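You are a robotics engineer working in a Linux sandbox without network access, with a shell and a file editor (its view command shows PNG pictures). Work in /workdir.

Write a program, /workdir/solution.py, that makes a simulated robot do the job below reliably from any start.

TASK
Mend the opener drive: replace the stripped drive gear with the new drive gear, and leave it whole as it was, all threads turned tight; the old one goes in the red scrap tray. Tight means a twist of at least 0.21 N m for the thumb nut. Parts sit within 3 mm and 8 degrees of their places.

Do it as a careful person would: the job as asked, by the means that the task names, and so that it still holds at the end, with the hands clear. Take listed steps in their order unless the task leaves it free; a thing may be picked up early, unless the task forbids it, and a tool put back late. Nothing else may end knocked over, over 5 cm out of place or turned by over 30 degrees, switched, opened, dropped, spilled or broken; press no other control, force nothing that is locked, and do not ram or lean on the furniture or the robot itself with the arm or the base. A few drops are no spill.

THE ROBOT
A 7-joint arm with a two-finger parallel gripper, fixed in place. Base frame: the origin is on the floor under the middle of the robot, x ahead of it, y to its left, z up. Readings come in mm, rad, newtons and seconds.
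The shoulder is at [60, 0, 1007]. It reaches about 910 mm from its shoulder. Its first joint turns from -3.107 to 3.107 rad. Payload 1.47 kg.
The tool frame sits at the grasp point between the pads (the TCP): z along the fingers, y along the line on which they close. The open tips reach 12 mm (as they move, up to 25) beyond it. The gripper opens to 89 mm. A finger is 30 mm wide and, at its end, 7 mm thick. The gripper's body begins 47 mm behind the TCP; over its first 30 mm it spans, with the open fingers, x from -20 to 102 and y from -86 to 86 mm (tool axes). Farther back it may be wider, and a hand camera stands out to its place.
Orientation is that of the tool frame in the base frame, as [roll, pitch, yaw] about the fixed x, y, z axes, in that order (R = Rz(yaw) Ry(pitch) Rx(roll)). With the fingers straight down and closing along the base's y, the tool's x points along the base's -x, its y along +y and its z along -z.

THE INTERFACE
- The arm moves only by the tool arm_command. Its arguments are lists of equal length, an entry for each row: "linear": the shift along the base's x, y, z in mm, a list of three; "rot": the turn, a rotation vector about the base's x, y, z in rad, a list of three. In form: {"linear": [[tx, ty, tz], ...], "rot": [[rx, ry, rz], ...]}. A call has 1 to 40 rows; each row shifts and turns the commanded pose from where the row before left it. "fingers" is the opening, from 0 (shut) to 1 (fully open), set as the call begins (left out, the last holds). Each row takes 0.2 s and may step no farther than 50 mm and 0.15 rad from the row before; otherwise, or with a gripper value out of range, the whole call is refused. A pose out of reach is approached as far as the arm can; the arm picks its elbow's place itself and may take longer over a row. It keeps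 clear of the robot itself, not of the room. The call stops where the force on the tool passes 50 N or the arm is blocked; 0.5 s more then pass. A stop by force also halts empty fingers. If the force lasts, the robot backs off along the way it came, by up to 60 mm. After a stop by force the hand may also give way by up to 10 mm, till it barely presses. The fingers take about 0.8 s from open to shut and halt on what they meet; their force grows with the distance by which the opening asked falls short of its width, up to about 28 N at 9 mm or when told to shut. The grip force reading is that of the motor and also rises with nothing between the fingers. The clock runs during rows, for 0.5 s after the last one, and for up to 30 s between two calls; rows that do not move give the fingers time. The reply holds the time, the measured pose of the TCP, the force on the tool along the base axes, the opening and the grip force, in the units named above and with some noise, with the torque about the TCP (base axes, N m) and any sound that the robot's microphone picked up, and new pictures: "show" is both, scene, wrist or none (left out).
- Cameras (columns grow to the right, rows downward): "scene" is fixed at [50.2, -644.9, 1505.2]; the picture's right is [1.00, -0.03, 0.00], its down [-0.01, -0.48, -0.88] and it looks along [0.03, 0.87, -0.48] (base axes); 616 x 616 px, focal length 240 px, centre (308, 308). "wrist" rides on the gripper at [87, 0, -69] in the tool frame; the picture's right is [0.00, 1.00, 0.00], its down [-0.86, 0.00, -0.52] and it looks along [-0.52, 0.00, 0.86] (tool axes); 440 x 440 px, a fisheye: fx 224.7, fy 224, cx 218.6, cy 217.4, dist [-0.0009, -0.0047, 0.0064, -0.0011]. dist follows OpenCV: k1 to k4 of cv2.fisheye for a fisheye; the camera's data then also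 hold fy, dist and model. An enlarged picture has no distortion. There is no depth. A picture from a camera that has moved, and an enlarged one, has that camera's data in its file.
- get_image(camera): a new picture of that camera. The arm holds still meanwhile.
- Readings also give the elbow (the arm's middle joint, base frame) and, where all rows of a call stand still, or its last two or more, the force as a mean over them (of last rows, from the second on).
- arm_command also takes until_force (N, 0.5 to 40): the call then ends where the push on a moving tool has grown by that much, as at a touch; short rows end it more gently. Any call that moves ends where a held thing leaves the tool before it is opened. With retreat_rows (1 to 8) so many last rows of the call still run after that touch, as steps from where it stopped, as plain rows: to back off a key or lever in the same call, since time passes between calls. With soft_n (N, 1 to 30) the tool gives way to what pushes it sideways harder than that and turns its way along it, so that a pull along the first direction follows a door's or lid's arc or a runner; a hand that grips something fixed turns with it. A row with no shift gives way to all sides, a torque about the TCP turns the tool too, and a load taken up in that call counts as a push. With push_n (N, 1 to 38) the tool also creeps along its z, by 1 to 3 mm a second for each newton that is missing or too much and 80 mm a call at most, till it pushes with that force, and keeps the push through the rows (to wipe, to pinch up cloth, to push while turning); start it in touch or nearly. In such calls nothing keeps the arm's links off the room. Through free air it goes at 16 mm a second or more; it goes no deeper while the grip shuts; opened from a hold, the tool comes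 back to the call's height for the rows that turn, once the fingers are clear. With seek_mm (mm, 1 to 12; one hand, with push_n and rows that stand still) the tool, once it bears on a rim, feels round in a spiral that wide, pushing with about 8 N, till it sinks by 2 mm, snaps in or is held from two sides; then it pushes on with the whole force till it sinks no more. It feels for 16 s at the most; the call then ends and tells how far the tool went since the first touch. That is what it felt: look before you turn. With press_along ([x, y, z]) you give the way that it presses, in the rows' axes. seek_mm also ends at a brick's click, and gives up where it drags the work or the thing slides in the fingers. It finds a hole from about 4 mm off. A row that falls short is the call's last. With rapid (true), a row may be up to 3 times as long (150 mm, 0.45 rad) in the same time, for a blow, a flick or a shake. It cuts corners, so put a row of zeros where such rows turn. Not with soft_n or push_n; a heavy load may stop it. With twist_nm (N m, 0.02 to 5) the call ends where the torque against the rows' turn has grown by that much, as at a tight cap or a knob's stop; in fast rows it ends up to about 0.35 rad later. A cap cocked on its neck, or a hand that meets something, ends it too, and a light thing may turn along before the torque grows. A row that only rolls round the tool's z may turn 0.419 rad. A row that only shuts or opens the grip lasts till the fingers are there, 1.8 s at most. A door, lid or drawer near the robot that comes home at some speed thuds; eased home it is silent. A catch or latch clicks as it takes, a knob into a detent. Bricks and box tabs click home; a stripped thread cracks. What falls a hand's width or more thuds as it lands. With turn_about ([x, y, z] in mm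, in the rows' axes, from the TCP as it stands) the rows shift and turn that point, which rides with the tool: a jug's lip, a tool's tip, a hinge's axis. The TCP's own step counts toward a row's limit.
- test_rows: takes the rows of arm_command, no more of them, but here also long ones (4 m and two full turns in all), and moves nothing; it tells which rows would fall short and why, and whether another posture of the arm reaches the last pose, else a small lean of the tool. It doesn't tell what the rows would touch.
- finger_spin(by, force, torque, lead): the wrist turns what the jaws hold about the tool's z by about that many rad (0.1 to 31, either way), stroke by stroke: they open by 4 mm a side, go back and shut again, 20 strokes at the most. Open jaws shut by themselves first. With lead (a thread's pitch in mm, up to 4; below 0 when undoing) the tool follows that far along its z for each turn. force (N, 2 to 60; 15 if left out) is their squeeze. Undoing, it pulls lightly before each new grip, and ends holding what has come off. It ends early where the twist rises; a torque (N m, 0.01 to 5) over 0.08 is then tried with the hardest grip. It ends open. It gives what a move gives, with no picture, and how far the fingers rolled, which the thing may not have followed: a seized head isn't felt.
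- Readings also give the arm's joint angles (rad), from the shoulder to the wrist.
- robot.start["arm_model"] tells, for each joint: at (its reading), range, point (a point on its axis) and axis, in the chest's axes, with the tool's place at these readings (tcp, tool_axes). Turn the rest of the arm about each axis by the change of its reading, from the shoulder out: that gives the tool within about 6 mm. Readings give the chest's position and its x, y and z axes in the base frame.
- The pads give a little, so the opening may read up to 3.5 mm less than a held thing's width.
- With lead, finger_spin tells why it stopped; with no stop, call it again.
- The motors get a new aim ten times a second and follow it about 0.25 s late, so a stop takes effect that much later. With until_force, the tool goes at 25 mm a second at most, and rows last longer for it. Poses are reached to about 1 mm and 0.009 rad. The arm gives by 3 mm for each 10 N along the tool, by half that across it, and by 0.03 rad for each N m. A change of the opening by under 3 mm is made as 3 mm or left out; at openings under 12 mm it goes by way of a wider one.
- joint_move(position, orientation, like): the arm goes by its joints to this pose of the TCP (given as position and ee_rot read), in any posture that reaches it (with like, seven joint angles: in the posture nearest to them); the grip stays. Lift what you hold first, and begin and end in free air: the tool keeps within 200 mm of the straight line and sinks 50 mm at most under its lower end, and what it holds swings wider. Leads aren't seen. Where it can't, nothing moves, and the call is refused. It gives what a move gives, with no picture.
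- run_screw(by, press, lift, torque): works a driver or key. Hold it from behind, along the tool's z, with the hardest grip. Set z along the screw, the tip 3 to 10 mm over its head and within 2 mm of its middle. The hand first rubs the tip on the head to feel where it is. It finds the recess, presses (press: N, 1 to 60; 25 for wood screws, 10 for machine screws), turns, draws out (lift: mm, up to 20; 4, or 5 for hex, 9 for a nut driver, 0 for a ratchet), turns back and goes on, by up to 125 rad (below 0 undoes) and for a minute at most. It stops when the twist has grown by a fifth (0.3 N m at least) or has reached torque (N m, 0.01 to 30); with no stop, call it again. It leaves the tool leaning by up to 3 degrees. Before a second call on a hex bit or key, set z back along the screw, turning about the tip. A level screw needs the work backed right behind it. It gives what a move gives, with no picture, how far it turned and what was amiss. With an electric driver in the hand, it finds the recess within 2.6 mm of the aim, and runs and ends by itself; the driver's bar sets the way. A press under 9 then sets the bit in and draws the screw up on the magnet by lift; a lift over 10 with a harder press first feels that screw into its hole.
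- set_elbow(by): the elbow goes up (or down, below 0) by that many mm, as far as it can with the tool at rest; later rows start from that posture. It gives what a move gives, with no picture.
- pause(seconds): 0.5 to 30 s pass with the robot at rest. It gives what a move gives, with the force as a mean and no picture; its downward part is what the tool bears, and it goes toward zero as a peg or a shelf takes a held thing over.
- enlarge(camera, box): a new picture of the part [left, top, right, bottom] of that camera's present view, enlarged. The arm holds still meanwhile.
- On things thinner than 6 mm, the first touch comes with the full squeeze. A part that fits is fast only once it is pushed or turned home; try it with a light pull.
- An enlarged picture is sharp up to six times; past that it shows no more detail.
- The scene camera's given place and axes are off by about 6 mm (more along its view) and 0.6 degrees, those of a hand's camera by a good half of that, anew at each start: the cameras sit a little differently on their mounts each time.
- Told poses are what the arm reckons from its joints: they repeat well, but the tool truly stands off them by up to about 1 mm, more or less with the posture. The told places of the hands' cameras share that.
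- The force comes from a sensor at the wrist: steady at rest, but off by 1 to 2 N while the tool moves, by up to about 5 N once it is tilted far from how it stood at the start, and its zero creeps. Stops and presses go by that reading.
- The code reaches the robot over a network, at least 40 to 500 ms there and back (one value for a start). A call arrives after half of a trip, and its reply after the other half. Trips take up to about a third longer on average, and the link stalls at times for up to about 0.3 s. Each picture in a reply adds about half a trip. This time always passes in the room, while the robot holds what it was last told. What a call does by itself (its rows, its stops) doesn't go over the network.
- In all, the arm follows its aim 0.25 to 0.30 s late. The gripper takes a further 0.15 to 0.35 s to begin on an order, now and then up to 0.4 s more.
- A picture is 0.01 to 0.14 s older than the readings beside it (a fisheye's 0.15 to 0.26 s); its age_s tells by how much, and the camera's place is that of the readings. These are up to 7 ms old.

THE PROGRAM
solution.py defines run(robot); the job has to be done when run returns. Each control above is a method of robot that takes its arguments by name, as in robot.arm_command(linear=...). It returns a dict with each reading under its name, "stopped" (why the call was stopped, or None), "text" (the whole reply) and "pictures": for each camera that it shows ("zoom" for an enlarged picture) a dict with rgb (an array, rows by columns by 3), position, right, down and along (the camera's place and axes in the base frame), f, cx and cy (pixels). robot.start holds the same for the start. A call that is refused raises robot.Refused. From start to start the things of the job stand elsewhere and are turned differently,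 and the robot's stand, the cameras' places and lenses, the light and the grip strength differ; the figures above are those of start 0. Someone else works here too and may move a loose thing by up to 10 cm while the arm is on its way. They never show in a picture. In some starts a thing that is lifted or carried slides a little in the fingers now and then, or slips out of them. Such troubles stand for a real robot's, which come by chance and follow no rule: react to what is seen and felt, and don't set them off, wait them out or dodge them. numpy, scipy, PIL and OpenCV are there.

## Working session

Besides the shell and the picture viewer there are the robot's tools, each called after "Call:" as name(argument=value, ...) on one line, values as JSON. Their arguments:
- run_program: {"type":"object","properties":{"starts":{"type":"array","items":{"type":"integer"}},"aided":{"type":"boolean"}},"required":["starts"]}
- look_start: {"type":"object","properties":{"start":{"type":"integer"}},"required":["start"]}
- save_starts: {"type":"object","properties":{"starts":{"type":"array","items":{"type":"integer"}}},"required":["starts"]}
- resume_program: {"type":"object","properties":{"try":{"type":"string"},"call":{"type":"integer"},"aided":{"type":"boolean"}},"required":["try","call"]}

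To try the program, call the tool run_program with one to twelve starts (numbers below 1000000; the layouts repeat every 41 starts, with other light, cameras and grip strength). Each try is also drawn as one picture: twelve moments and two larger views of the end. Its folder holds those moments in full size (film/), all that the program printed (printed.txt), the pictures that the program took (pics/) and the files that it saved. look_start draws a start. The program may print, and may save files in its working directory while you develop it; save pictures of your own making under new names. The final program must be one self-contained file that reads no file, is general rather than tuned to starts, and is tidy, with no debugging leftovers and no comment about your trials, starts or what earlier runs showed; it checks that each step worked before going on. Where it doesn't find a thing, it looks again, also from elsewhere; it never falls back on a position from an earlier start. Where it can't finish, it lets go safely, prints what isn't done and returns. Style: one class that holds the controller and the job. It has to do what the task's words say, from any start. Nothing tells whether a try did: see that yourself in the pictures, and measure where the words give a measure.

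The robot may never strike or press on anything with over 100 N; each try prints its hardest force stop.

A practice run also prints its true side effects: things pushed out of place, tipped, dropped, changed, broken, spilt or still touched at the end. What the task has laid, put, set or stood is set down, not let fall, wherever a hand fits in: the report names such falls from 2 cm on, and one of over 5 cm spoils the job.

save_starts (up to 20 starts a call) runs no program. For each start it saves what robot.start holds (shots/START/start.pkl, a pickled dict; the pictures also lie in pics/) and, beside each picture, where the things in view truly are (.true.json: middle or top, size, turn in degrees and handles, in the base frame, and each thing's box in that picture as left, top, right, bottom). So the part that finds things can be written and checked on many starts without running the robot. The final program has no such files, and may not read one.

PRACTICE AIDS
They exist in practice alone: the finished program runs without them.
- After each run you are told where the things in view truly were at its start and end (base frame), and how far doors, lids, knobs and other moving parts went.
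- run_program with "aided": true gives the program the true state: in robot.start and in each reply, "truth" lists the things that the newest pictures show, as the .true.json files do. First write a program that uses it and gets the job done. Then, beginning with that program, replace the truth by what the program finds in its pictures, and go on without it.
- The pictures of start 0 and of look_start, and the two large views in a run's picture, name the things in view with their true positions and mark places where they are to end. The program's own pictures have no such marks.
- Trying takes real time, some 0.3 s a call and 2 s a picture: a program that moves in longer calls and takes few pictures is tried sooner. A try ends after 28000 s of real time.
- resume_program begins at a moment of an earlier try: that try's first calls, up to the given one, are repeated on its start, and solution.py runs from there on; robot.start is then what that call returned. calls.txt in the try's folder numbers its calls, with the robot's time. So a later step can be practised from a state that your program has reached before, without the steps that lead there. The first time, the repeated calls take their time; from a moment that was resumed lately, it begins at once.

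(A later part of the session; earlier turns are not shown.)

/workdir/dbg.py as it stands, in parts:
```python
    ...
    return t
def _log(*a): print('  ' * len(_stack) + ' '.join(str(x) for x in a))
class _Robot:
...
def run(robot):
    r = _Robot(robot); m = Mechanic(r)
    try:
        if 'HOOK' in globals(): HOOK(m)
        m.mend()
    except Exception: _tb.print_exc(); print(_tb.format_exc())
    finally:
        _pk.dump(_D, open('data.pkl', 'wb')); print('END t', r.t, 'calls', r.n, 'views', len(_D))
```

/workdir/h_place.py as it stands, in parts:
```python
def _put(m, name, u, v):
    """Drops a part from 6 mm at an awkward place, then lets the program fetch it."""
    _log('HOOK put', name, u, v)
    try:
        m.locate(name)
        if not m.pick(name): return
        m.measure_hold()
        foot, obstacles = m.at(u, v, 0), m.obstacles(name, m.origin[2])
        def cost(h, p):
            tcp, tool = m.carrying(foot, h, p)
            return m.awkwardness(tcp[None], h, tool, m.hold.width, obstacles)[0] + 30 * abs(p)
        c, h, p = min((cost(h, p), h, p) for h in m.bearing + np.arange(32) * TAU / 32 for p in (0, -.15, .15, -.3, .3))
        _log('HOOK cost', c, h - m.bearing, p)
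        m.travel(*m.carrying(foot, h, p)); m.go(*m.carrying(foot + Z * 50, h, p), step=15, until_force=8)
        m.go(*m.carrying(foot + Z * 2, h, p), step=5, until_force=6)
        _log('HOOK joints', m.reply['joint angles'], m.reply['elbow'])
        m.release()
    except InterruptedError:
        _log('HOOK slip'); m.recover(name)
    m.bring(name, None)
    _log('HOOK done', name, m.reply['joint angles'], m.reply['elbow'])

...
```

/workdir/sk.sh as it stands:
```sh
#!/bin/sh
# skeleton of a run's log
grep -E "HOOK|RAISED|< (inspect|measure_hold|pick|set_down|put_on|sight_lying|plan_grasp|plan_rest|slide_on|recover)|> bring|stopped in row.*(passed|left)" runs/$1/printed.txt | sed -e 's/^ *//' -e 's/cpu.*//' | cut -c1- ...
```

Call:
run_program(starts=[55,56,63,65,66,67], aided=true)

```text
start 55: the program ran to its end; ended at 933 s after 517 calls; force stops 0; side effects: none; picture: runs/026_start55/film.png
truly, at the start (base frame, mm): new drive gear middle [565.0, 423.0, 758.0], turned -25.0 degrees; shaft bracket middle [417.0, 502.0, 830.0], turned -45.0 degrees; limit gear middle [417.0, 502.0, 844.0], turned -45.0 degrees; thumb nut middle [417.0, 502.0, 858.0], turned -45.0 degrees; stripped drive gear middle [417.0, 502.0, 804.0], turned -45.0 degrees; scrap top [292.0, 685.0, 744.0], turned -6.0 degrees; seed fence middle [6.0, 749.0, 763.0], turned -45.0 degrees; seed fence middle [36.0, 779.0, 763.0], turned -45.0 degrees
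truly, at the end (base frame, mm): new drive gear middle [565.0, 423.0, 758.0], turned -25.0 degrees; shaft bracket middle [417.0, 502.0, 830.0], turned -46.0 degrees; limit gear middle [418.0, 502.0, 844.0], turned -48.0 degrees; thumb nut middle [417.0, 502.0, 858.0], turned 107.0 degrees; stripped drive gear middle [417.0, 502.0, 804.0], turned -46.0 degrees; scrap top [292.0, 685.0, 744.0], turned -6.0 degrees; red scrap tray middle [292.0, 685.0, 755.0], turned -6.0 degrees; leaflet middle [645.0, 731.0, 873.0], turned -57.0 degrees
) -> [416.3, 502.4, 880.6] F [-0.2, 0.3, 0.0] T -0.01 w 42.0 q7 -1.751   
      . 502 t912 [ 0.14  0.   -0.32] [-0.  0. -0.] () -> [416.6, 502.4, 880.8] F [-0.1, 0.3, -0.2] T -0.01 w 42.0 q7 -1.745   
      . 503 t913 [ 0.    0.   -0.52] [-0.  0. -0.] () -> [416.7, 502.3, 879.4] F [-0.3, 0.1, -0.2] T -0.01 w 42.0 q7 -1.745   
      . 504 t915 [0. 0. 0.] [0. 0. 0.] ((fingers, 0.00)) -> [417.0, 502.0, 880.5] F [-0.1, -1.3, 1.8] T 0.02 w 29.2 q7 -1.747   
      . 505 t916 [ 0.   0.  -1.2] [0. 0. 0.] () -> [417.0, 502.0, 880.5] F [0.0, -1.2, 3.7] T 0.02 w 29.2 q7 -1.747   
      . 506 t917 [ 0.    0.   -0.89] [-0.    0.   -3.75] ((twist_nm, 0.13)) -> [416.6, 502.4, 880.1] F [-1.2, 0.9, 0.2] T -0.19 w 29.2 q7 -1.545  stopped in row 3: the torque grew by the amount asked; the commanded pose is now the measu 
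      > tighten (-0.01)  t917 call 506
        . 507 t919 [0. 0. 0.] [ 0.   -0.   -0.03] () -> [416.8, 502.3, 880.1] F [-0.8, 3.2, -0.3] T 0.15 w 28.9 q7 -1.531   
        . 508 t920 [0. 0. 0.] [ 0.   -0.   -0.03] () -> [417.0, 502.2, 880.2] F [-0.8, -1.0, 1.1] T 0.22 w 29.2 q7 -1.499   
        . 509 t922 [0. 0. 0.] [ 0.   -0.   -0.03] () -> [416.8, 502.4, 880.1] F [-0.3, -0.9, 0.9] T 0.29 w 29.2 q7 -1.475   
        . 510 t923 [0. 0. 0.] [ 0.   -0.   -0.03] () -> [416.7, 502.5, 880.1] F [-0.2, 0.0, 0.4] T 0.26 w 29.2 q7 -1.445   
        . 511 t924 [0. 0. 0.] [ 0.   -0.   -0.03] () -> [416.8, 502.5, 880.0] F [-0.5, -1.1, 0.7] T 0.36 w 29.6 q7 -1.419   
      < tighten True  cpu 0.0
      . 512 t926 [0. 0. 0.] [0. 0. 0.] ((fingers, 0.47)) -> [416.8, 502.5, 880.1] F [0.0, 0.0, -0.3] T 0.0 w 41.6 q7 -1.415   
      . 513 t928 [ 0.  0. 23.] [-0. -0. -0.] () -> [417.0, 501.9, 903.5] F [0.0, 0.2, 0.0] T 0.0 w 41.6 q7 -1.428   
    < screw_on True  cpu 0.2
    > on_shaft (nut)  t928 call 513
      . 514 t929 [ 0.44 -0.01  0.  ] [ 0.    0.   -0.21] ((fingers, 1.00)) -> [417.4, 501.9, 903.3] F [-0.2, 0.1, -0.2] T 0.0 w 88.8 q7 -1.229   
      * view 75
      ~ fit P([417.25 502.31 852.4 ] yaw -42.1 tilt 0.2 sc 0.88)
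    < on_shaft P([417.25 502.31 852.4 ] yaw -42.1 tilt 0.2 sc 0.88) ERR [0.24 0.32 0.4 ] yaw 0.9 tilt 0.2 vs 0 cpu 0.1
  < put_on True  cpu 0.5
< bring None  cpu 1.2
The drive is mended and the stripped gear is in the scrap tray.
> withdraw ()  t931 call 516
  . 517 t933 [-63.32 -63.96 102.  ] [-0.  0.  0.] ((fingers, 1.00)) -> [353.6, 438.3, 1005.0] F [-0.4, 0.2, -0.3] T -0.01 w 88.8 q7 -1.297   
< withdraw None  cpu 0.0
END t 933.2 calls 517 views 76

start 56: the program ran to its end; ended at 600 s after 315 calls; force stops 0; side effects: none; picture: runs/026_start56/film.png
truly, at the start (base frame, mm): new drive gear middle [539.0, -145.0, 758.0], turned 8.0 degrees; shaft bracket middle [650.0, -40.0, 830.0], turned -90.0 degrees; limit gear middle [650.0, -40.0, 844.0], turned -90.0 degrees; thumb nut middle [650.0, -40.0, 858.0], turned -90.0 degrees; stripped drive gear middle [650.0, -40.0, 804.0], turned -90.0 degrees; scrap top [627.0, 168.0, 744.0], turned -98.0 degrees; red scrap tray middle [627.0, 168.0, 755.0], turned -98.0 degrees
truly, at the end (base frame, mm): new drive gear middle [516.0, -230.0, 758.0], turned 5.0 degrees; shaft bracket middle [650.0, -40.0, 830.0], turned -90.0 degrees; limit gear middle [650.0, -40.0, 844.0], turned -90.0 degrees; thumb nut middle [575.0, -90.0, 746.0], turned 47.0 degrees; stripped drive gear middle [650.0, -40.0, 804.0], turned -90.0 degrees; scrap top [627.0, 168.0, 744.0], turned -98.0 degrees; red scrap tray middle [627.0, 168.0, 755.0], turned -98.0 degrees; leaflet middle [870.0, 20.0, 873.0], turned -105.0 degrees
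804.08] yaw 0.0 tilt 0.0 sc 0.50), P([625.6  -87.46 804.08] yaw 0.0 tilt 0.0 sc 0.47), P([627.6    6.54 804.08] yaw 0.0 tilt 0.0 sc 0.39))
      ~ search thumb nut (P([571.6  -39.46 839.08] yaw 0.0 tilt 0.0 sc 0.47), P([579.6  -61.46 839.08] yaw 0.0 tilt 0.0 sc 0.41), P([611.6  -69.46 839.08] yaw 0.0 tilt 0.0 sc 0.36), P([603.6  -15.46 839.08] yaw 0.0 tilt 0.0 sc 0.33))
      > inspect (nut, P([574.52 -89.77 739.08] yaw 0.0 tilt 0.0 sc 0.98))  t575 call 306
        * view 55
        ~ fit P([574.82 -90.99 737.81] yaw 2.6 tilt 1.2 sc 0.85)
      < inspect P([574.72 -90.34 739.01] yaw 2.4 tilt 0.0 sc 0.88) ERR [-0.28 -0.34 -0.99] yaw 0.4 tilt 0.0 vs 0 cpu 0.2
    < sight True ERR [-0.28 -0.34 -0.99] yaw 0.4 tilt 0.0 vs 0 cpu 0.3
  < locate None  cpu 0.3
  > pick (nut)  t575 call 307
    > approach (nut)  t575 call 307
      > plan_grasp (nut)  t575 call 307
      < plan_grasp (1.38, 0.35, -7.00)  cpu 0.2
      . 308 t583 [ -2.79 -15.75   0.  ] [ 0.02  0.21 -3.34] ((fingers, 0.47)) -> [571.5, -105.9, 902.2] F [0.0, -0.6, 0.0] T 0.0 w 42.2 q7 1.161   
      . 309 t584 [  0.     0.   -82.72] [-0.  0. -0.] () -> [571.3, -105.4, 819.4] F [-0.5, -0.7, 0.1] T -0.02 w 42.2 q7 1.051   
      > inspect (nut, P([574.72 -90.34 739.01] yaw 152.4 tilt 0.0 sc 0.88))  t584 call 309
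        * view 56
        ~ fit P([574.31 -89.01 739.22] yaw 152.5 tilt 0.5 sc 0.80)
      < inspect P([574.35 -88.71 739.02] yaw 152.7 tilt 0.0 sc 0.86) ERR [-0.65  1.29 -0.98] yaw 0.7 tilt 0.0 vs 0 cpu 0.2
    < approach (1.38, 0.35, -7.00)  cpu 0.4
    . 312 t590 [ -0.38   1.63 -49.99] [-0.  0. -0.] ((until_force, 8)) -> [572.9, -105.2, 784.4] F [-0.6, -1.4, 0.6] T -0.02 w 42.2 q7 0.995  stopped in row 11: the force on the tool changed by as much as was asked; the commanded po 
  < pick False  cpu 0.4
< bring RAISED RuntimeError('the thumb nut could not be brought to its place')
Stopped: the thumb nut could not be brought to its place. Not done: x, x, x, take off the limit gear, x, x, x, fit the thumb nut.
> withdraw ()  t590 call 312
  . 313 t593 [  0.     0.   117.64] [-0.  0. -0.] () -> [571.7, -104.8, 902.0] F [-0.2, -0.9, -0.5] T -0.01 w 42.2 q7 1.155   
  . 314 t599 [-11.87  64.74 102.  ] [-0.02 -0.21  3.34] ((fingers, 1.00)) -> [558.3, -39.7, 1002.8] F [0.0, -0.4, -1.2] T -0.01 w 88.8 q7 -1.656   
  . 315 t600 [0.7  0.   0.68] [-0.  0. -0.] ((fingers, 1.00)) -> [558.7, -39.6, 1003.1] F [0.1, -0.4, -1.1] T -0.01 w 88.8 q7 -1.655   
< withdraw None  cpu 0.0
END t 599.7 calls 315 views 57

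start 63: the program ran to its end; ended at 763 s after 477 calls; force stops 0; side effects: none; picture: runs/026_start63/film.png
truly, at the start (base frame, mm): new drive gear middle [414.0, 276.0, 758.0], turned 83.0 degrees; shaft bracket middle [382.0, 467.0, 830.0], turned -45.0 degrees; limit gear middle [382.0, 467.0, 844.0], turned -45.0 degrees; thumb nut middle [382.0, 467.0, 858.0], turned -45.0 degrees; stripped drive gear middle [382.0, 467.0, 804.0], turned -45.0 degrees; scrap top [256.0, 620.0, 744.0], turned -15.0 degrees; red scrap tray middle [256.0, 620.0, 755.0], turned -15.0 degrees
truly, at the end (base frame, mm): new drive gear middle [414.0, 276.0, 758.0], turned 83.0 degrees; shaft bracket middle [382.0, 467.0, 830.0], turned -46.0 degrees; limit gear middle [382.0, 467.0, 844.0], turned -50.0 degrees; thumb nut middle [382.0, 467.0, 858.0], turned 36.0 degrees; stripped drive gear middle [382.0, 467.0, 804.0], turned -46.0 degrees; scrap top [257.0, 624.0, 744.0], turned -13.0 degrees; red scrap tray middle [257.0, 624.0, 755.0], turned -13.0 degrees
37 [0. 0. 0.] [ 0.   -0.   -0.03] () -> [381.3, 466.7, 880.0] F [-0.1, -0.1, 0.1] T 0.08 w 30.0 q7 1.925   
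        . 461 t739 [0. 0. 0.] [ 0.   -0.   -0.03] () -> [381.3, 466.8, 880.0] F [-0.4, 0.2, 0.0] T 0.05 w 30.0 q7 1.957   
        . 462 t740 [0. 0. 0.] [ 0.   -0.   -0.03] () -> [381.4, 466.7, 879.9] F [-0.6, -0.9, 0.9] T 0.14 w 30.0 q7 1.983   
        . 463 t741 [0. 0. 0.] [ 0.   -0.   -0.03] () -> [381.3, 466.9, 879.9] F [-1.1, 0.5, -0.7] T 0.0 w 29.6 q7 2.016   
        . 464 t742 [0. 0. 0.] [ 0.   -0.   -0.03] () -> [381.4, 466.6, 879.9] F [-0.3, 0.2, -0.1] T 0.13 w 29.6 q7 2.044   
        . 465 t744 [0. 0. 0.] [ 0.   -0.   -0.03] () -> [381.4, 466.7, 879.9] F [0.7, 1.7, -0.1] T 0.06 w 29.6 q7 2.072   
        . 466 t745 [0. 0. 0.] [ 0.   -0.   -0.03] () -> [381.4, 466.8, 879.9] F [-0.9, -1.2, 1.0] T 0.04 w 29.2 q7 2.101   
        . 467 t746 [0. 0. 0.] [ 0.   -0.   -0.03] () -> [381.4, 466.9, 879.8] F [-0.3, 0.6, 0.2] T 0.06 w 29.2 q7 2.131   
        . 468 t747 [0. 0. 0.] [ 0.   -0.   -0.03] () -> [381.4, 466.9, 879.8] F [0.6, 1.4, -0.4] T 0.09 w 29.2 q7 2.155   
        . 469 t749 [0. 0. 0.] [ 0.   -0.   -0.03] () -> [381.4, 466.9, 879.8] F [0.4, 1.5, -0.3] T 0.13 w 28.9 q7 2.183   
        . 470 t750 [0. 0. 0.] [ 0.   -0.   -0.03] () -> [381.4, 466.8, 879.8] F [-0.5, 0.3, 0.1] T 0.17 w 29.2 q7 2.213   
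        . 471 t751 [0. 0. 0.] [ 0.   -0.   -0.03] () -> [381.4, 466.9, 879.8] F [0.0, 0.5, 0.1] T 0.33 w 29.2 q7 2.243   
      < tighten True  cpu 0.0
      . 472 t752 [0. 0. 0.] [0. 0. 0.] ((fingers, 0.47)) -> [381.1, 466.1, 880.4] F [-0.1, -0.3, -0.2] T -0.02 w 42.4 q7 2.251   
      . 473 t753 [ 0.    0.   23.12] [-0. -0.  0.] () -> [381.4, 466.8, 903.1] F [-0.3, 0.6, -0.5] T -0.02 w 42.4 q7 2.25   
    < screw_on True  cpu 0.2
    > on_shaft (nut)  t753 call 473
      . 474 t760 [ 0.09 -0.27  0.  ] [-0.    0.    3.63] ((fingers, 1.00)) -> [381.7, 466.4, 904.0] F [0.0, 0.1, -0.2] T -0.02 w 88.8 q7 -1.218   
      * view 71
      ~ fit P([381.88 466.12 852.96] yaw -39.0 tilt 0.1 sc 0.88)
    < on_shaft P([381.88 466.12 852.96] yaw -39.0 tilt 0.1 sc 0.88) ERR [-0.12 -0.9   0.96] yaw -0.0 tilt 0.1 vs 0 cpu 0.2
  < put_on True  cpu 0.5
< bring None  cpu 1.3
The drive is mended and the stripped gear is in the scrap tray.
> withdraw ()  t761 call 476
  . 477 t763 [-63.39 -63.88 101.92] [-0. -0. -0.] ((fingers, 1.00)) -> [317.4, 402.3, 1005.9] F [-0.6, 0.0, 0.0] T -0.02 w 88.8 q7 -1.36   
< withdraw None  cpu 0.0
END t 762.9 calls 477 views 72

start 65: the program ran to its end; ended at 452 s after 323 calls; force stops 0; side effects: none; picture: runs/026_start65/film.png
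truly, at the start (base frame, mm): new drive gear middle [636.0, -11.0, 758.0], turned 38.0 degrees; shaft bracket middle [700.0, 160.0, 830.0], turned -90.0 degrees; limit gear middle [700.0, 160.0, 844.0], turned -90.0 degrees; thumb nut middle [700.0, 160.0, 858.0], turned -90.0 degrees; stripped drive gear middle [700.0, 160.0, 804.0], turned -90.0 degrees; scrap top [696.0, 341.0, 744.0], turned -83.0 degrees
truly, at the end (base frame, mm): new drive gear middle [636.0, -11.0, 758.0], turned 38.0 degrees; shaft bracket middle [701.0, 160.0, 830.0], turned -90.0 degrees; limit gear middle [700.0, 161.0, 844.0], turned -90.0 degrees; thumb nut middle [622.0, 147.0, 746.0], turned 152.0 degrees; stripped drive gear middle [700.0, 161.0, 804.0], turned -90.0 degrees; scrap top [696.0, 341.0, 744.0], turned -83.0 degrees; red scrap tray middle [696.0, 341.0, 755.0], turned -83.0 degrees; leaflet middle [1010.0, 169.0, 873.0], turned -89.0 degrees
 * view 54
        ~ fit P([621.44 143.9  743.97] yaw 1.8 tilt 2.2 sc 0.74)
      < inspect P([622.68 145.27 740.78] yaw 1.8 tilt 0.0 sc 0.69) ERR [ 0.68 -1.73  0.78] yaw -0.2 tilt 0.0 vs 0 cpu 0.2
    < sight True ERR [ 0.68 -1.73  0.78] yaw -0.2 tilt 0.0 vs 0 cpu 0.2
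  < locate None  cpu 0.2
  > pick (nut)  t442 call 315
    > approach (nut)  t442 call 315
      > plan_grasp (nut)  t442 call 315
      < plan_grasp (-0.59, 0.12, 0.00)  cpu 0.2
      . 316 t444 [2.52 2.22 1.68] [-0.    0.    4.81] ((fingers, 0.47)) -> [617.7, 144.7, 902.0] F [-0.5, 0.1, -0.1] T -0.01 w 42.5 q7 -3.061   ['out of reach, approached as far as the arm can: row 1 (row 1: joint 7 at its end (1 is at the shoulder); short by 0.0 mm and 0.122 rad)']
      . 317 t445 [  2.52   2.22 -82.9 ] [-0.    0.    4.81] () -> [617.7, 144.7, 902.0] F [-0.3, 0.1, -0.1] T -0.01 w 42.5 q7 -3.061   ['out of reach, approached as far as the arm can: row 1 (row 1: joint 7 at its end (1 is at the shoulder); short by 2.0 mm and 0.122 rad)']
      > inspect (nut, P([622.68 145.27 740.78] yaw -118.2 tilt 0.0 sc 0.69))  t445 call 317
        * view 55
        ~ fit P([621.5  143.92 743.88] yaw -118.1 tilt 2.1 sc 0.75)
      < inspect P([622.68 145.27 740.78] yaw -118.2 tilt 0.0 sc 0.71) ERR [ 0.68 -1.73  0.78] yaw -0.2 tilt 0.0 vs 0 cpu 0.2
    < approach (-0.59, 0.12, 0.00)  cpu 0.4
    . 320 t447 [   2.53    2.22 -132.9 ] [-0.    0.    4.81] ((until_force, 8)) -> [617.7, 144.7, 902.0] F [-0.4, 0.1, 0.0] T 0.0 w 42.5 q7 -3.061   ['out of reach, approached as far as the arm can: row 1 (row 1: joint 7 at its end (1 is at the shoulder); short by 4.0 mm and 0.122 rad)']
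    . 321 t449 [0. 0. 0.] [0. 0. 0.] ((fingers, 0.00)) -> [617.7, 144.7, 902.0] F [-0.4, 0.1, -0.1] T -0.01 w 0.0 q7 -3.061   
    . 322 t451 [0. 0. 0.] [0. 0. 0.] ((fingers, 0.47)) -> [617.7, 144.7, 902.0] F [-0.5, 0.0, 0.0] T -0.01 w 41.5 q7 -3.061   
  < pick False  cpu 0.4
< bring RAISED RuntimeError('the thumb nut could not be brought to its place')
Stopped: the thumb nut could not be brought to its place. Not done: x, x, x, take off the limit gear, x, x, x, fit the thumb nut.
> withdraw ()  t451 call 322
  . 323 t452 [ -7.51  14.06 103.68] [-0.02 -0.05  3.83] ((fingers, 1.00)) -> [617.7, 144.7, 902.0] F [-0.5, 0.1, -0.1] T 0.0 w 88.8 q7 -3.061   ['out of reach, approached as far as the arm can: row 1 (row 1: joint 7 at its end (1 is at the shoulder); short by 4.0 mm and 0.122 rad)']
< withdraw None  cpu 0.0
END t 452.1 calls 323 views 56

start 66: the program ran to its end; ended at 791 s after 458 calls; force stops 0; side effects: none; picture: runs/026_start66/film.png
truly, at the start (base frame, mm): new drive gear middle [508.0, 330.0, 758.0], turned -103.0 degrees; shaft bracket middle [453.0, 467.0, 830.0], turned -45.0 degrees; limit gear middle [453.0, 467.0, 844.0], turned -45.0 degrees; thumb nut middle [453.0, 467.0, 858.0], turned -45.0 degrees; stripped drive gear middle [453.0, 467.0, 804.0], turned -45.0 degrees; scrap top [309.0, 602.0, 744.0], turned -37.0 degrees
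truly, at the end (base frame, mm): new drive gear middle [508.0, 330.0, 758.0], turned -103.0 degrees; bronze bushing middle [453.0, 467.0, 829.0], turned -45.0 degrees; shaft bracket middle [453.0, 467.0, 830.0], turned -45.0 degrees; limit gear middle [488.0, 369.0, 756.0], turned 19.0 degrees; thumb nut middle [325.0, 428.0, 746.0], turned 117.0 degrees; stripped drive gear middle [453.0, 467.0, 804.0], turned -45.0 degrees; scrap top [309.0, 602.0, 744.0], turned -37.0 degrees; red scrap tray middle [309.0, 602.0, 755.0], turned -37.0 degrees; leaflet middle [635.0, 665.0, 873.0], turned -33.0 degrees
0 sc 0.32), P([466.45 454.71 804.99] yaw 0.0 tilt 0.0 sc 0.30))
      ~ search limit gear (P([410.45 464.71 839.99] yaw 0.0 tilt 0.0 sc 0.60), P([400.45 450.71 839.99] yaw 0.0 tilt 0.0 sc 0.48), P([428.45 440.71 839.99] yaw 0.0 tilt 0.0 sc 0.43), P([372.45 480.71 839.99] yaw 0.0 tilt 0.0 sc 0.26))
      > inspect (limit, P([526.   708.2  739.99] yaw 0.0 tilt 0.0 sc 0.81))  t781 call 450
        * view 123
        ~ fit P([526.58 700.85 741.92] yaw -8.7 tilt 24.2 sc 0.37)
      < inspect None TRUE [488.0, 369.0, 756.0] tilt 90 cpu 0.2
      > inspect (limit, P([150.   498.2  739.99] yaw 0.0 tilt 0.0 sc 0.65))  t781 call 451
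        * view 124
        ~ fit P([155.01 499.45 752.56] yaw 9.3 tilt 22.4 sc 0.27)
      < inspect None TRUE [488.0, 369.0, 756.0] tilt 90 cpu 0.2
      > inspect (limit, P([410.45 464.71 839.99] yaw 0.0 tilt 0.0 sc 0.60))  t781 call 452
        * view 125
        ~ fit P([411.34 463.84 838.62] yaw -5.2 tilt 3.4 sc 0.39)
      < inspect None TRUE [488.0, 369.0, 756.0] tilt 90 cpu 0.2
      > inspect (limit, P([464.45 404.71 769.99] yaw 0.0 tilt 0.0 sc 0.59))  t781 call 453
        * view 126
        ~ fit P([464.66 406.41 772.34] yaw 11.6 tilt 3.9 sc 0.35)
      < inspect None TRUE [488.0, 369.0, 756.0] tilt 90 cpu 0.2
      > inspect (limit, P([440.45 432.71 804.99] yaw 0.0 tilt 0.0 sc 0.58))  t781 call 454
        * view 127
        ~ fit P([431.55 448.77 822.19] yaw -8.1 tilt 9.0 sc 0.47)
      < inspect None TRUE [488.0, 369.0, 756.0] tilt 90 cpu 0.2
    < sight False ERR [-0.43 -1.07 -0.32] yaw -4.0 tilt 90.0 vs 90 cpu 1.4
    > sight_lying (limit, [ 310.1  608.2 1004.8], 200)  t781 call 455
      * view 128
      ~ search limit gear (P([155.1  500.7  755.68] yaw 150.0 tilt 0.0 sc 0.40), P([510.1  705.7  755.68] yaw 75.0 tilt 0.0 sc 0.35), P([142.6  680.7  755.68] yaw 135.0 tilt 0.0 sc 0.31), P([157.6  688.2  755.68] yaw 75.0 tilt 0.0 sc 0.29))
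    < sight_lying False  cpu 1.5
  < locate RAISED RuntimeError('the limit gear was not found')
< bring RAISED RuntimeError('the limit gear was not found')
Stopped: the limit gear was not found. Not done: x, x, fit the thumb nut.
> withdraw ()  t781 call 456
  . 457 t790 [  79.02 -204.92    0.  ] [ 0. -0.  0.] ((fingers, 1.00)) -> [389.0, 403.6, 1005.5] F [0.0, 0.1, 0.3] T -0.02 w 88.7 q7 -1.426   
  . 458 t791 [ 0.   -0.32  0.  ] [-0.  0.  0.] ((fingers, 1.00)) -> [388.8, 403.6, 1005.2] F [0.0, -0.1, 0.3] T -0.01 w 88.7 q7 -1.424   
< withdraw None  cpu 0.0
END t 791.2 calls 458 views 129

start 67: the program ran to its end; ended at 931 s after 510 calls; force stops 0; side effects: none; picture: runs/026_start67/film.png
truly, at the start (base frame, mm): new drive gear middle [577.0, 295.0, 758.0], turned 81.0 degrees; shaft bracket middle [417.0, 361.0, 830.0], turned -45.0 degrees; limit gear middle [417.0, 361.0, 844.0], turned -45.0 degrees; thumb nut middle [417.0, 361.0, 858.0], turned -45.0 degrees; stripped drive gear middle [417.0, 361.0, 804.0], turned -45.0 degrees; scrap top [308.0, 529.0, 744.0], turned -22.0 degrees
truly, at the end (base frame, mm): new drive gear middle [577.0, 295.0, 758.0], turned 81.0 degrees; shaft bracket middle [417.0, 361.0, 830.0], turned -46.0 degrees; limit gear middle [417.0, 361.0, 844.0], turned -47.0 degrees; thumb nut middle [417.0, 361.0, 858.0], turned 31.0 degrees; stripped drive gear middle [417.0, 361.0, 804.0], turned -46.0 degrees; scrap top [308.0, 529.0, 744.0], turned -22.0 degrees; red scrap tray middle [308.0, 529.0, 755.0], turned -22.0 degrees; leaflet middle [556.0, 596.0, 873.0], turned -53.0 degrees
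ers, 0.47)) -> [416.8, 360.5, 881.4] F [-0.4, 0.2, -0.1] T 0.0 w 42.0 q7 1.932   
      . 495 t905 [0. 0. 0.] [ 0.   -0.    3.93] () -> [416.3, 360.4, 881.0] F [-0.1, -0.1, -0.5] T 0.0 w 42.0 q7 -1.918   
      . 496 t906 [ 0.    0.   -0.34] [-0. -0. -0.] () -> [416.5, 360.4, 881.2] F [-0.1, -0.2, 0.0] T 0.0 w 42.0 q7 -1.913   
      . 497 t908 [ 0.    0.   -0.54] [0. 0. 0.] () -> [416.5, 360.5, 879.9] F [-0.1, 0.0, -0.2] T 0.0 w 42.0 q7 -1.913   
      . 498 t910 [0. 0. 0.] [0. 0. 0.] ((fingers, 0.00)) -> [416.4, 360.5, 880.1] F [-0.4, -0.8, -0.1] T -0.01 w 29.3 q7 -1.913   
      . 499 t911 [ 0.   0.  -1.2] [0. 0. 0.] () -> [416.4, 360.5, 880.1] F [-0.3, -0.7, 2.1] T 0.0 w 29.3 q7 -1.913   
      . 500 t914 [ 0.    0.   -0.93] [ 0.    0.   -3.91] ((twist_nm, 0.13)) -> [416.7, 360.4, 879.5] F [-0.3, 0.6, 0.3] T -0.16 w 28.8 q7 0.482  stopped in row 14: the torque grew by the amount asked; the commanded pose is now the meas 
      > tighten (0.00)  t914 call 500
        . 501 t916 [0. 0. 0.] [ 0.   -0.   -0.03] () -> [416.7, 360.4, 879.4] F [0.1, -0.2, -0.2] T 0.14 w 28.8 q7 0.499   
        . 502 t917 [0. 0. 0.] [ 0.   -0.   -0.03] () -> [416.7, 360.4, 879.4] F [0.1, 0.6, -0.3] T 0.28 w 28.8 q7 0.529   
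        . 503 t919 [0. 0. 0.] [ 0.   -0.   -0.03] () -> [416.7, 360.4, 879.4] F [-0.4, -0.2, -0.1] T 0.3 w 29.3 q7 0.56   
        . 504 t920 [0. 0. 0.] [ 0.   -0.   -0.03] () -> [416.7, 360.4, 879.4] F [-0.2, -0.1, -0.3] T 0.33 w 29.3 q7 0.583   
      < tighten True  cpu 0.0
      . 505 t922 [0. 0. 0.] [0. 0. 0.] ((fingers, 0.47)) -> [416.7, 360.4, 879.4] F [-0.2, -0.1, -0.4] T 0.0 w 42.5 q7 0.593   
      . 506 t923 [ 0.    0.   23.41] [0. 0. 0.] () -> [416.5, 360.4, 903.1] F [0.0, -0.2, -0.4] T 0.0 w 42.5 q7 0.586   
    < screw_on True  cpu 0.2
    > on_shaft (nut)  t923 call 506
      . 507 t927 [-0.35  0.27  0.  ] [0.   0.   2.13] ((fingers, 1.00)) -> [416.6, 360.5, 902.7] F [-0.1, -0.1, 0.1] T 0.0 w 88.9 q7 -1.504   
      * view 78
      ~ fit P([416.5  360.58 852.16] yaw -43.3 tilt 0.1 sc 0.89)
    < on_shaft P([416.5  360.58 852.16] yaw -43.3 tilt 0.1 sc 0.89) ERR [-0.51 -0.42  0.16] yaw 0.7 tilt 0.1 vs 0 cpu 0.2
  < put_on True  cpu 0.5
< bring None  cpu 1.2
The drive is mended and the stripped gear is in the scrap tray.
> withdraw ()  t928 call 509
  . 510 t931 [-63.34 -63.94 102.  ] [-0. -0. -0.] ((fingers, 1.00)) -> [353.1, 296.3, 1005.0] F [-0.1, -0.2, -0.4] T 0.01 w 88.9 q7 -1.646   
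< withdraw None  cpu 0.0
END t 930.9 calls 510 views 79
```

```bash
cd /workdir; sed -i "s|^def _log(\*a): print('  ' \* len(_stack) + ' '.join(str(x) for x in a))|_L = []\ndef _log(*a): _L.append('  ' * len(_stack) + ' '.join(str(x) for x in a))|; s|_pk.dump(_D, open('data.pkl', 'wb'));|_pk.dump(_D, open('data.pkl', 'wb')); open('log.txt', 'w').write('\\\\n'.join(_L));|" dbg.py; tail -3 dbg.py; sed -i 's|runs/$1/printed.txt|$(ls runs/$1/log.txt runs/$1/printed.txt 2>/dev/null \| head -1)|' sk.sh; grep -n printed an.py; for s in 55 56 63 65 66 67; do echo == $s; grep -E "HOOK|RAISED|< (pick|plan_grasp|put_on)" runs/026_start$s/printed.txt | sed -e 's/^ *//' -e 's/cpu.*//' -e 's/< plan_grasp//' -e 's/< pick//'| tr '\n' ' ' | sed 's/HOOK put/\nPUT/g; s/  */ /g' | cut -c1-700; echo; done
```

```text
    except Exception: _tb.print_exc(); print(_tb.format_exc())
    finally:
        _pk.dump(_D, open('data.pkl', 'wb')); open('log.txt', 'w').write('\n'.join(_L)); print('END t', r.t, 'calls', r.n, 'views', len(_D))
4:    L=open(r+'/printed.txt').read().split('\n'); print('=====',r,[l for l in L if l.startswith(('END','Stopped','Traceback','The hand'))])
== 55
 True 
PUT nut 50 -79 (-0.78, 0.00, 0.00) True HOOK cost 31.453225415552062 1.3744467859455345 0.3 HOOK joints [0.805, 0.393, 0.058, 2.272, -0.48, 0.209, -2.429] [168.8, 118.1, 1258.0] (0.59, 0.00, -7.00) True HOOK done nut [0.915, 0.258, 0.232, 1.911, -0.068, 0.977, -1.187] [126.0, 105.9, 1277.0] 
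PUT nut -98 -30 (-0.19, 0.00, 0.00) True HOOK cost 9.521059518086116 0.0 0.15 HOOK joints [1.066, 0.763, 0.133, 1.518, -0.293, 0.941, -1.018] [169.9, 213.9, 1183.1] (-0.78, 0.00, -7.00) True HOOK done nut [0.909, 0.265, 0.241, 1.902, -0.075, 0.983, -1.182] [127.8, 107.0, 1276.1] 
PUT nut 0 -95 (-0.19, 0.00, 0.00) True HOOK cost 9.177190643660799 1.1780972450961724 0 HOOK joints [0.724, 0.494, 0.267, 2.019, -0.215, 0.654, -2.409] [188.0, 131.9, 1241.2] (0.40, 0.00, 0.00) True HOOK done nut [0.86, 0.227, 0.267, 1.96, -0.072, 0.962, -1.203] [125.0, 96.0, 1281.2] True 
PUT limit 50 -79 (-0.78, 0.00, 0.00) True HOOK cost 16.329621818230024 4.908738521234052 -0.3 HOOK joints [0.789, 0.382, 0.087, 2.307, 0.014, 0.154, -0.14] [168.0, 115.0, 1258.9] (0.59, 0.00, 0.00) True HOOK done limit [0.709, 0.154, 0.297, 2.053, -0.059, 0.941, -1.321] [122.0, 72.8, 1289.0] 
PUT limit -98 -30 (8.64, 0.00, 0.00) True HOOK cost 9.147931539668207 0.0 0.15 HOOK joints [0.86, 0.803, 0.407, 1.51, -0.524, 0.993, -0.881] [202.8, 199.1, 1176.1] (5.57, 0.00, -7.00) True HOOK done limit [0.478, 0.182, 0.557, 2.042, -0.127, 0.951, -1.26] [133.1, 69.0, 1287.1] (5.50, 0.00, 0.00) True < put_on True (-0.78, 0.00, 0.00) True < put_on True 

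== 56
 True 
PUT nut 50 -79 (-1.57, 0.00, 0.00) True HOOK cost 39.25288181183453 5.301437602932776 -0.3 HOOK joints [-0.379, 0.368, 0.166, 2.246, 0.463, 0.358, -1.243] [205.9, -48.9, 1262.2] (0.20, 0.00, 0.00) False (0.20, 0.00, 0.00) False (0.79, 0.12, -7.00) False (3.54, -0.35, 0.00) False (0.20, 0.00, 0.00) False (-0.39, 0.00, 0.00) False (0.79, 0.12, -7.00) False (3.54, -0.35, 0.00) False (0.79, 0.00, 0.00) False (4.13, -0.35, 0.00) False (0.79, 0.00, 0.00) False (1.38, 0.35, -7.00) False < bring RAISED RuntimeError('the thumb nut could not be brought to its place') 

== 63
 True 
PUT nut 50 -79 (-0.78, 0.00, 0.00) True HOOK cost 30.874228480834375 1.3744467859455345 0.3 HOOK joints [0.646, 0.293, 0.187, 2.426, -0.759, 0.178, -2.185] [160.9, 87.9, 1273.1] (0.59, 0.00, -7.00) True HOOK done nut [0.649, 0.134, 0.543, 2.094, -0.073, 0.93, -1.131] [110.1, 71.9, 1290.8] 
PUT nut -98 -30 (-0.78, 0.00, 0.00) True HOOK cost 18.522551415123772 0.0 0 HOOK joints [0.759, 0.63, 0.435, 1.84, -0.37, 0.75, -0.97] [198.0, 160.9, 1216.2] (-0.78, 0.00, 0.00) True HOOK done nut [0.607, 0.126, 0.576, 2.105, -0.084, 0.93, -1.134] [110.0, 69.0, 1292.0] 
PUT nut 0 -95 (-0.78, 0.00, 0.00) False True 
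PUT limit 50 -79 (-0.78, 0.00, 0.00) True HOOK cost 18.693029032974135 4.908738521234052 -0.3 HOOK joints [0.55, 0.288, 0.283, 2.48, -0.297, 0.093, 0.113] [165.0, 81.0, 1273.7] (0.61, 0.00, 0.00) True HOOK done limit [0.524, 0.134, 0.665, 2.103, -0.108, 0.934, -1.112] [112.8, 68.0, 1292.0] 
PUT limit -98 -30 (8.45, 0.00, 0.00) True HOOK cost 25.83463635844759 0.0 0 HOOK joints [0.567, 0.71, 0.661, 1.815, -0.583, 0.82, -0.84] [230.1, 147.1, 1202.0] (5.52, 0.00, 0.00) True HOOK done limit [0.298, 0.169, 0.901, 2.103, -0.171, 0.937, -1.063] [125.9, 63.1, 1289.8] (-0.19, 0.00, 0.00) True < put_on True (4.72, 0.00, 0.00) True < put_on True 

== 65
 True 
PUT nut 13 -77 (-0.98, 0.00, 0.00) True HOOK cost 22.913711017372584 1.5707963267948966 0.15 HOOK joints [0.981, 0.745, -0.782, 1.89, 0.763, 0.665, 2.918] [216.9, 166.9, 1197.0] (-0.00, 0.00, -7.00) False (-0.00, 0.00, -7.00) False (-0.00, 0.00, -7.00) False (-0.00, 0.00, -7.00) False (-0.59, 0.12, 0.00) False (-0.00, 0.00, -7.00) False (3.34, -0.35, 7.00) False (0.59, 0.12, 0.00) False (-0.59, 0.12, 0.00) False (-0.00, 0.00, -7.00) False (3.34, -0.35, 7.00) False (-0.59, 0.12, 0.00) False < bring RAISED RuntimeError('the thumb nut could not be brought to its place') 

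== 66
 True 
PUT nut -20 -76 (-0.78, 0.00, 0.00) True HOOK cost 42.612906545635326 1.3744467859455345 0.3 HOOK joints [0.663, 0.4, 0.236, 2.234, -0.653, 0.281, -2.262] [179.1, 108.9, 1257.1] (0.60, 0.00, -7.00) True HOOK done nut [0.656, 0.225, 0.408, 1.974, -0.101, 0.962, -1.255] [136.0, 85.0, 1282.1] 
PUT nut 100 -40 (-0.19, 0.00, 0.00) RAISED InterruptedError() HOOK slip (-0.19, 0.00, 0.00) True HOOK done nut [0.588, 0.195, 0.456, 2.014, -0.113, 0.953, -1.265] [133.0, 76.0, 1285.0] 
PUT nut 70 80 (-0.78, 0.00, 0.00) True HOOK cost 13.195776855833724 4.71238898038469 0 HOOK joints [0.693, 1.018, 0.119, 1.075, -0.115, 1.058, 0.017] [269.1, 182.0, 1117.2] (3.93, 0.00, 0.00) True HOOK done nut [0.56, 0.195, 0.482, 2.018, -0.124, 0.955, -1.257] [134.1, 75.0, 1284.9] True 
PUT limit -20 -76 (-0.78, 0.00, 0.00) True HOOK cost 34.77756702459138 4.71238898038469 -0.3 HOOK joints [0.698, 0.408, 0.185, 2.262, -0.487, 0.201, 0.532] [179.1, 112.9, 1255.1] (-2.33, -0.35, 0.00) True HOOK done limit [0.269, 0.148, 0.485, 2.096, 0.33, 0.949, -1.806] [139.9, 46.9, 1290.0] 
PUT limit 100 -40 (-0.78, 0.00, 0.00) True HOOK cost 41.775128656692225 2.748893571891069 0 HOOK joints [0.677, 0.564, 0.026, 1.805, -0.019, 0.775, 1.881] [215.9, 126.7, 1227.1] (1.83, 0.12, 0.00) False < locate RAISED RuntimeError('the limit gear was not found') < bring RAISED RuntimeError('the limit gear was not found') 

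== 67
 True 
PUT nut 50 -79 (-0.19, 0.00, 0.00) True HOOK cost 26.66569909233285 1.7671458676442586 0.3 HOOK joints [0.386, 0.176, 0.328, 2.632, 0.506, 0.059, 2.351] [147.1, 53.1, 1286.9] (0.99, 0.00, -7.00) True HOOK done nut [0.747, -0.14, 0.23, 2.384, 0.045, 0.892, -1.41] [59.0, 16.0, 1304.0] 
PUT nut -98 -30 (-0.78, 0.00, 0.00) True HOOK cost 17.346216444915157 0.0 0 HOOK joints [0.792, 0.393, 0.201, 2.175, -0.133, 0.583, -1.272] [164.8, 120.9, 1258.1] (-0.58, 0.00, -7.00) True HOOK done nut [0.658, -0.147, 0.319, 2.389, 0.063, 0.887, -1.426] [55.0, 17.0, 1303.9] 
PUT nut 0 -95 (-0.78, 0.00, 0.00) True HOOK cost 10.999375054918898 1.9634954084936207 0 HOOK joints [0.274, 0.234, 0.49, 2.459, -0.241, 0.487, 2.923] [162.0, 53.9, 1281.0] (0.40, 0.00, 0.00) True HOOK done nut [0.532, -0.185, 0.412, 2.417, 0.096, 0.895, -1.48] [44.0, 14.8, 1304.2] True 
PUT limit 50 -79 (-0.78, 0.00, 0.00) True HOOK cost 15.289816036341755 4.908738521234052 -0.3 HOOK joints [0.297, 0.168, 0.4, 2.639, 0.435, 0.07, -0.737] [146.0, 48.0, 1288.0] (3.94, -0.35, 0.00) True HOOK done limit [0.456, -0.162, 0.152, 2.417, 0.4, 0.984, -1.995] [59.9, 9.1, 1305.1] 
PUT limit -98 -30 (5.52, 0.00, 0.00) True HOOK cost 9.131772882521421 0.0 0.15 HOOK joints [0.656, 0.435, 0.401, 2.121, -0.49, 0.71, -0.948] [179.9, 118.1, 1252.2] (5.53, 0.00, -7.00) True HOOK done limit [0.393, -0.223, 0.408, 2.452, 0.112, 0.897, -1.642] [36.2, 12.0, 1303.0] (5.52, 0.00, 0.00) True < put_on True (-0.78, 0.00, 0.00) True < put_on True 
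```

```bash
cd /workdir && sed -i "s|open(r+'/printed.txt').read()|(open(r+'/log.txt').read()+'\\\\n' if os.path.exists(r+'/log.txt') else '').__add__(open(r+'/printed.txt').read())|; 1i import os" an.py; c() { sed -e 's/^ *//' -e 's/stopped in row/ST/' -e 's/  */ /g' | cut -c1-${1:-170}; }; echo 56; awk '/HOOK joints/{f=1} f' runs/026_start56/printed.txt | grep -E "^ *\. |plan_grasp \(.*cpu" | c | head -32; echo 65;  awk '/HOOK joints/{f=1} f' runs/026_start65/printed.txt | grep -E "^ *\. |plan_grasp \(.*cpu" | c 230| head -12; echo 63; awk '/HOOK put nut 0/{f=1} f' runs/026_start63/printed.txt | grep -E "^ *\. |plan_grasp \(.*cpu|< inspect" | c | head -12
```

```text
56
. 175 t286 [0. 0. 0.] [0. 0. 0.] ((fingers, 0.47)) -> [564.9, -93.6, 778.3] F [-0.6, 0.3, 2.0] T 0.01 w 42.5 q7 -1.243 
. 176 t289 [ 0. 0. 124.48] [0. 0. 0.] () -> [564.0, -93.9, 902.2] F [-0.4, -0.4, 0.1] T -0.01 w 42.5 q7 -1.086 
. 177 t291 [6.75 3.58 0. ] [-0.25 0.14 0.98] ((fingers, 0.47)) -> [571.6, -90.3, 902.3] F [-0.3, -0.4, -0.5] T 0.0 w 42.5 q7 -1.717 
< plan_grasp (0.20, 0.00, 0.00) cpu 0.2
. 181 t302 [1.14 1.75 0. ] [ 0. -0. -4.52] ((fingers, 0.47)) -> [571.1, -90.6, 902.3] F [-0.5, 0.0, -0.2] T -0.01 w 42.5 q7 2.709 
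. 182 t303 [0.44 1.49 0. ] [ 0. -0. 0.] ((fingers, 0.47)) -> [570.9, -89.4, 902.2] F [-0.5, 0.0, -0.1] T 0.0 w 42.5 q7 2.709 
. 183 t305 [ 0.64 0.29 -86.33] [-0. 0. 0.] () -> [571.3, -88.3, 815.1] F [-0.3, -0.1, -0.6] T -0.01 w 42.5 q7 2.667 
. 186 t310 [ 0.68 0.22 -49.74] [ 0. -0. 0.] ((until_force, 8)) -> [572.5, -88.5, 780.9] F [-1.6, 0.0, 0.6] T -0.02 w 42.5 q7 2.644 ST 10: the force on the tool changed by
. 187 t313 [ 0. 0. 121.18] [-0. 0. 0.] () -> [572.1, -88.8, 901.5] F [-0.5, -0.2, -0.4] T 0.0 w 42.5 q7 2.705 
. 188 t321 [0.2 0.07 0. ] [-0. 0. 4.52] ((fingers, 0.47)) -> [572.6, -88.5, 901.9] F [-0.4, -0.1, -0.4] T 0.0 w 42.5 q7 -1.717 
< plan_grasp (0.20, 0.00, 0.00) cpu 0.2
. 192 t331 [-0.54 -0.26 0. ] [ 0. 0. -4.52] ((fingers, 0.47)) -> [572.2, -88.8, 901.3] F [0.0, -0.3, -0.4] T 0.0 w 42.5 q7 2.704 
. 193 t333 [ 0. 0. -86.18] [-0. 0. -0.] () -> [572.2, -89.1, 815.6] F [-0.6, -0.3, -0.4] T 0.0 w 42.5 q7 2.651 
. 196 t338 [ 0.27 0.19 -49.75] [-0. -0. -0.] ((until_force, 8)) -> [572.8, -89.0, 780.9] F [-1.0, 0.4, 0.9] T -0.01 w 42.5 q7 2.628 ST 10: the force on the tool changed b
. 197 t341 [ 0. 0. 121.18] [-0. 0. -0.] () -> [572.2, -88.8, 901.5] F [-0.3, 0.1, -0.7] T 0.0 w 42.5 q7 2.698 
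. 198 t349 [0.08 0.06 0. ] [-0. -0. 4.52] ((fingers, 0.47)) -> [572.3, -88.5, 901.4] F [-0.1, 0.0, -0.5] T 0.0 w 42.5 q7 -1.728 
< plan_grasp (0.79, 0.12, -7.00) cpu 0.2
. 202 t358 [-7.27 -7.2 0.08] [ 0.02 0.05 -3.93] ((fingers, 0.47)) -> [565.9, -95.0, 901.5] F [-0.1, -0.1, -0.4] T -0.01 w 42.5 q7 2.0 
. 203 t360 [ -0.27 0. -84.74] [-0. 0. 0.] () -> [566.3, -95.1, 816.9] F [-0.1, -0.5, -0.3] T 0.0 w 42.5 q7 1.909 
. 204 t361 [-0.67 0. 0. ] [0. 0. 0.] () -> [564.5, -95.3, 816.9] F [-0.1, -0.1, -0.5] T 0.0 w 42.5 q7 1.909 
. 207 t366 [ 0.53 0.49 -49.9 ] [-0. 0. -0.] ((until_force, 8)) -> [567.6, -97.0, 778.8] F [-0.9, 0.2, 0.9] T 0.0 w 42.5 q7 1.862 ST 10: the force on the tool changed by a
. 208 t370 [ 0. 0. 123.29] [0. 0. 0.] () -> [567.3, -96.8, 901.8] F [-0.1, -0.4, -0.8] T 0.0 w 42.5 q7 1.997 
. 209 t371 [-1.26 1.02 0. ] [-0. 0.01 0. ] () -> [566.8, -95.9, 901.3] F [-0.1, -0.3, -0.2] T 0.0 w 42.5 q7 2.004 
. 210 t378 [6.39 7.29 0.18] [-0.02 -0.05 3.93] ((fingers, 0.47)) -> [572.3, -89.6, 901.1] F [-0.5, 0.6, -0.5] T 0.0 w 42.5 q7 -1.721 
. 211 t379 [0. 0.99 0.38] [0. 0. 0.] ((fingers, 0.47)) -> [572.5, -88.6, 902.6] F [-0.4, 0.3, -0.6] T 0.0 w 42.5 q7 -1.719 
< plan_grasp (3.54, -0.35, 0.00) cpu 0.2
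. 215 t384 [-7.94 -3.95 0. ] [ 0.28 -0.18 -1.18] ((fingers, 0.47)) -> [564.1, -93.0, 901.8] F [0.0, -0.7, -0.3] T 0.02 w 42.5 q7 -0.92 
. 216 t385 [0. 0.44 0. ] [ 0. -0. 0.] ((fingers, 0.47)) -> [564.3, -93.0, 902.1] F [0.2, -0.7, -0.3] T 0.02 w 42.5 q7 -0.922 
. 217 t387 [ 0. 0.44 -82.69] [ 0. -0. 0.] () -> [564.3, -92.3, 819.4] F [-0.2, -0.8, 0.0] T 0.03 w 42.5 q7 -1.073 
. 220 t392 [ -0.85 0.26 -49.96] [-0. -0. 0.] ((until_force, 8)) -> [564.2, -93.1, 775.9] F [-2.2, -0.6, 1.9] T -0.03 w 42.5 q7 -1.182 ST 10: the force on the tool changed
. 221 t396 [ 0. 0. 126.17] [-0. -0. 0.] () -> [563.1, -92.3, 902.2] F [0.2, -0.3, -0.5] T 0.0 w 42.5 q7 -0.915 
. 222 t398 [7.93 3.29 0. ] [-0.27 0.18 1.18] ((fingers, 0.47)) -> [572.0, -88.8, 902.0] F [-0.6, 0.4, -0.9] T 0.0 w 42.5 q7 -1.728 
65
. 173 t274 [0. 0. 0.] [0. 0. 0.] ((fingers, 0.47)) -> [620.0, 146.1, 770.7] F [-0.3, 0.1, 0.5] T 0.0 w 42.0 q7 2.918 
. 174 t276 [ 0. 0. 132.83] [ 0. -0. -0.] () -> [619.7, 146.4, 902.9] F [-0.3, 0.0, 0.3] T -0.01 w 42.0 q7 3.039 
. 175 t277 [ 0. -0.3 0.18] [ 0. -0. -0.] () -> [620.0, 146.0, 903.7] F [-0.2, -0.1, 0.2] T 0.01 w 42.0 q7 3.039 
. 176 t285 [2.97 1.01 0. ] [-0.03 -0.03 4.71] ((fingers, 0.47)) -> [623.9, 145.3, 903.3] F [0.2, -0.3, 0.3] T 0.0 w 42.0 q7 -1.375 
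. 177 t286 [-0.29 0.61 0. ] [-0. -0. 0.] ((fingers, 0.47)) -> [623.3, 146.9, 903.7] F [-0.2, 0.0, 0.3] T 0.0 w 42.0 q7 -1.372 
< plan_grasp (-0.00, 0.00, -7.00) cpu 0.2
. 181 t292 [-7.38 -1.59 0. ] [-0. -0. 1.57] ((fingers, 0.47)) -> [615.6, 145.3, 903.3] F [-0.2, 0.1, 0.2] T 0.0 w 42.0 q7 -2.855 
. 182 t293 [ 0. 0. -86.41] [ 0. -0. -0.] () -> [615.9, 145.7, 817.1] F [-0.3, -0.1, 0.4] T 0.0 w 42.0 q7 -2.855 
. 185 t303 [ 0.27 0.5 -40.63] [ 0. 0. -5.13] ((until_force, 8)) -> [613.2, 152.2, 782.0] F [-1.6, 0.7, 1.0] T 0.06 w 42.0 q7 1.203 ST 37: the force on the tool changed by as much as was asked; the commanded po 
. 186 t306 [ 0. 0. 121.75] [ 0. -0. 0.] () -> [612.8, 150.2, 903.9] F [-0.1, 0.2, 0.3] T 0.0 w 42.0 q7 1.295 
. 187 t314 [ 2.47 -4.06 0. ] [ 0. -0. 4.49] () -> [616.3, 146.8, 903.2] F [-0.1, 0.0, 0.2] T 0.01 w 42.0 q7 -2.93 
. 188 t318 [ 7.1 -0.5 0. ] [0. 0. 4.71] ((fingers, 0.47)) -> [617.4, 147.6, 903.3] F [-0.2, 0.0, 0.0] T 0.0 w 42.0 q7 -3.058 ['out of reach, approached as far as the arm can: row 8 (row 8: joint 7 at its end (1 is at the shoulder)
63
. 232 t351 [ 0.58 -0.12 0. ] [-0. -0. -0.] ((fingers, 0.47)) -> [250.1, 442.3, 903.5] F [-0.3, -0.2, -0.1] T -0.02 w 42.0 q7 -1.134 
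< inspect P([249.63 442.24 740.2 ] yaw 0.8 tilt 0.0 sc 0.90) ERR [-0.37 -0.76 0.2 ] yaw 0.8 tilt 0.0 vs 0 cpu 0.2
< plan_grasp (-0.78, 0.00, 0.00) cpu 0.2
. 236 t354 [ 0.13 -0.04 0. ] [ 0. -0. 0.] ((fingers, 0.47)) -> [250.0, 442.3, 903.5] F [-0.7, 0.2, 0.0] T -0.02 w 42.0 q7 -1.134 
. 237 t355 [ 0. 0. -86.43] [-0. -0. 0.] () -> [249.9, 442.3, 817.2] F [0.0, -0.1, 0.1] T -0.02 w 42.0 q7 -1.033 
< inspect None TRUE [210.0, 521.0, 746.0] tilt 0 cpu 0.2
. 240 t359 [ 0. 0. 86.43] [ 0. -0. -0.] () -> [249.8, 441.8, 903.9] F [-0.2, 0.4, -0.1] T -0.03 w 42.0 q7 -1.136 
. 241 t361 [131.96 23.89 0. ] [-0. 0. -0.] ((fingers, 0.49)) -> [382.4, 465.9, 903.8] F [0.3, -0.3, 0.1] T -0.03 w 45.2 q7 -1.251 
. 242 t363 [ -0.21 0. -39.49] [ 0. -0. 0.] ((until_force, 8)) -> [381.3, 466.7, 863.8] F [0.2, -0.1, -0.2] T -0.01 w 45.2 q7 -1.227 
. 243 t365 [0. 0. 0.] [0. 0. 0.] ((fingers, 0.00)) -> [381.4, 466.7, 864.2] F [0.1, 0.1, 0.3] T -0.02 w 32.0 q7 -1.227 
. 244 t367 [ 0. 0. 39.89] [0. 0. 0.] () -> [381.7, 466.4, 904.9] F [-0.1, -0.4, -0.3] T -0.02 w 32.0 q7 -1.248 
. 245 t368 [ 0. 0. -0.57] [-0. -0. -0.] () -> [381.8, 466.5, 903.4] F [-0.1, -0.1, -0.2] T -0.02 w 32.0 q7 -1.248 
```

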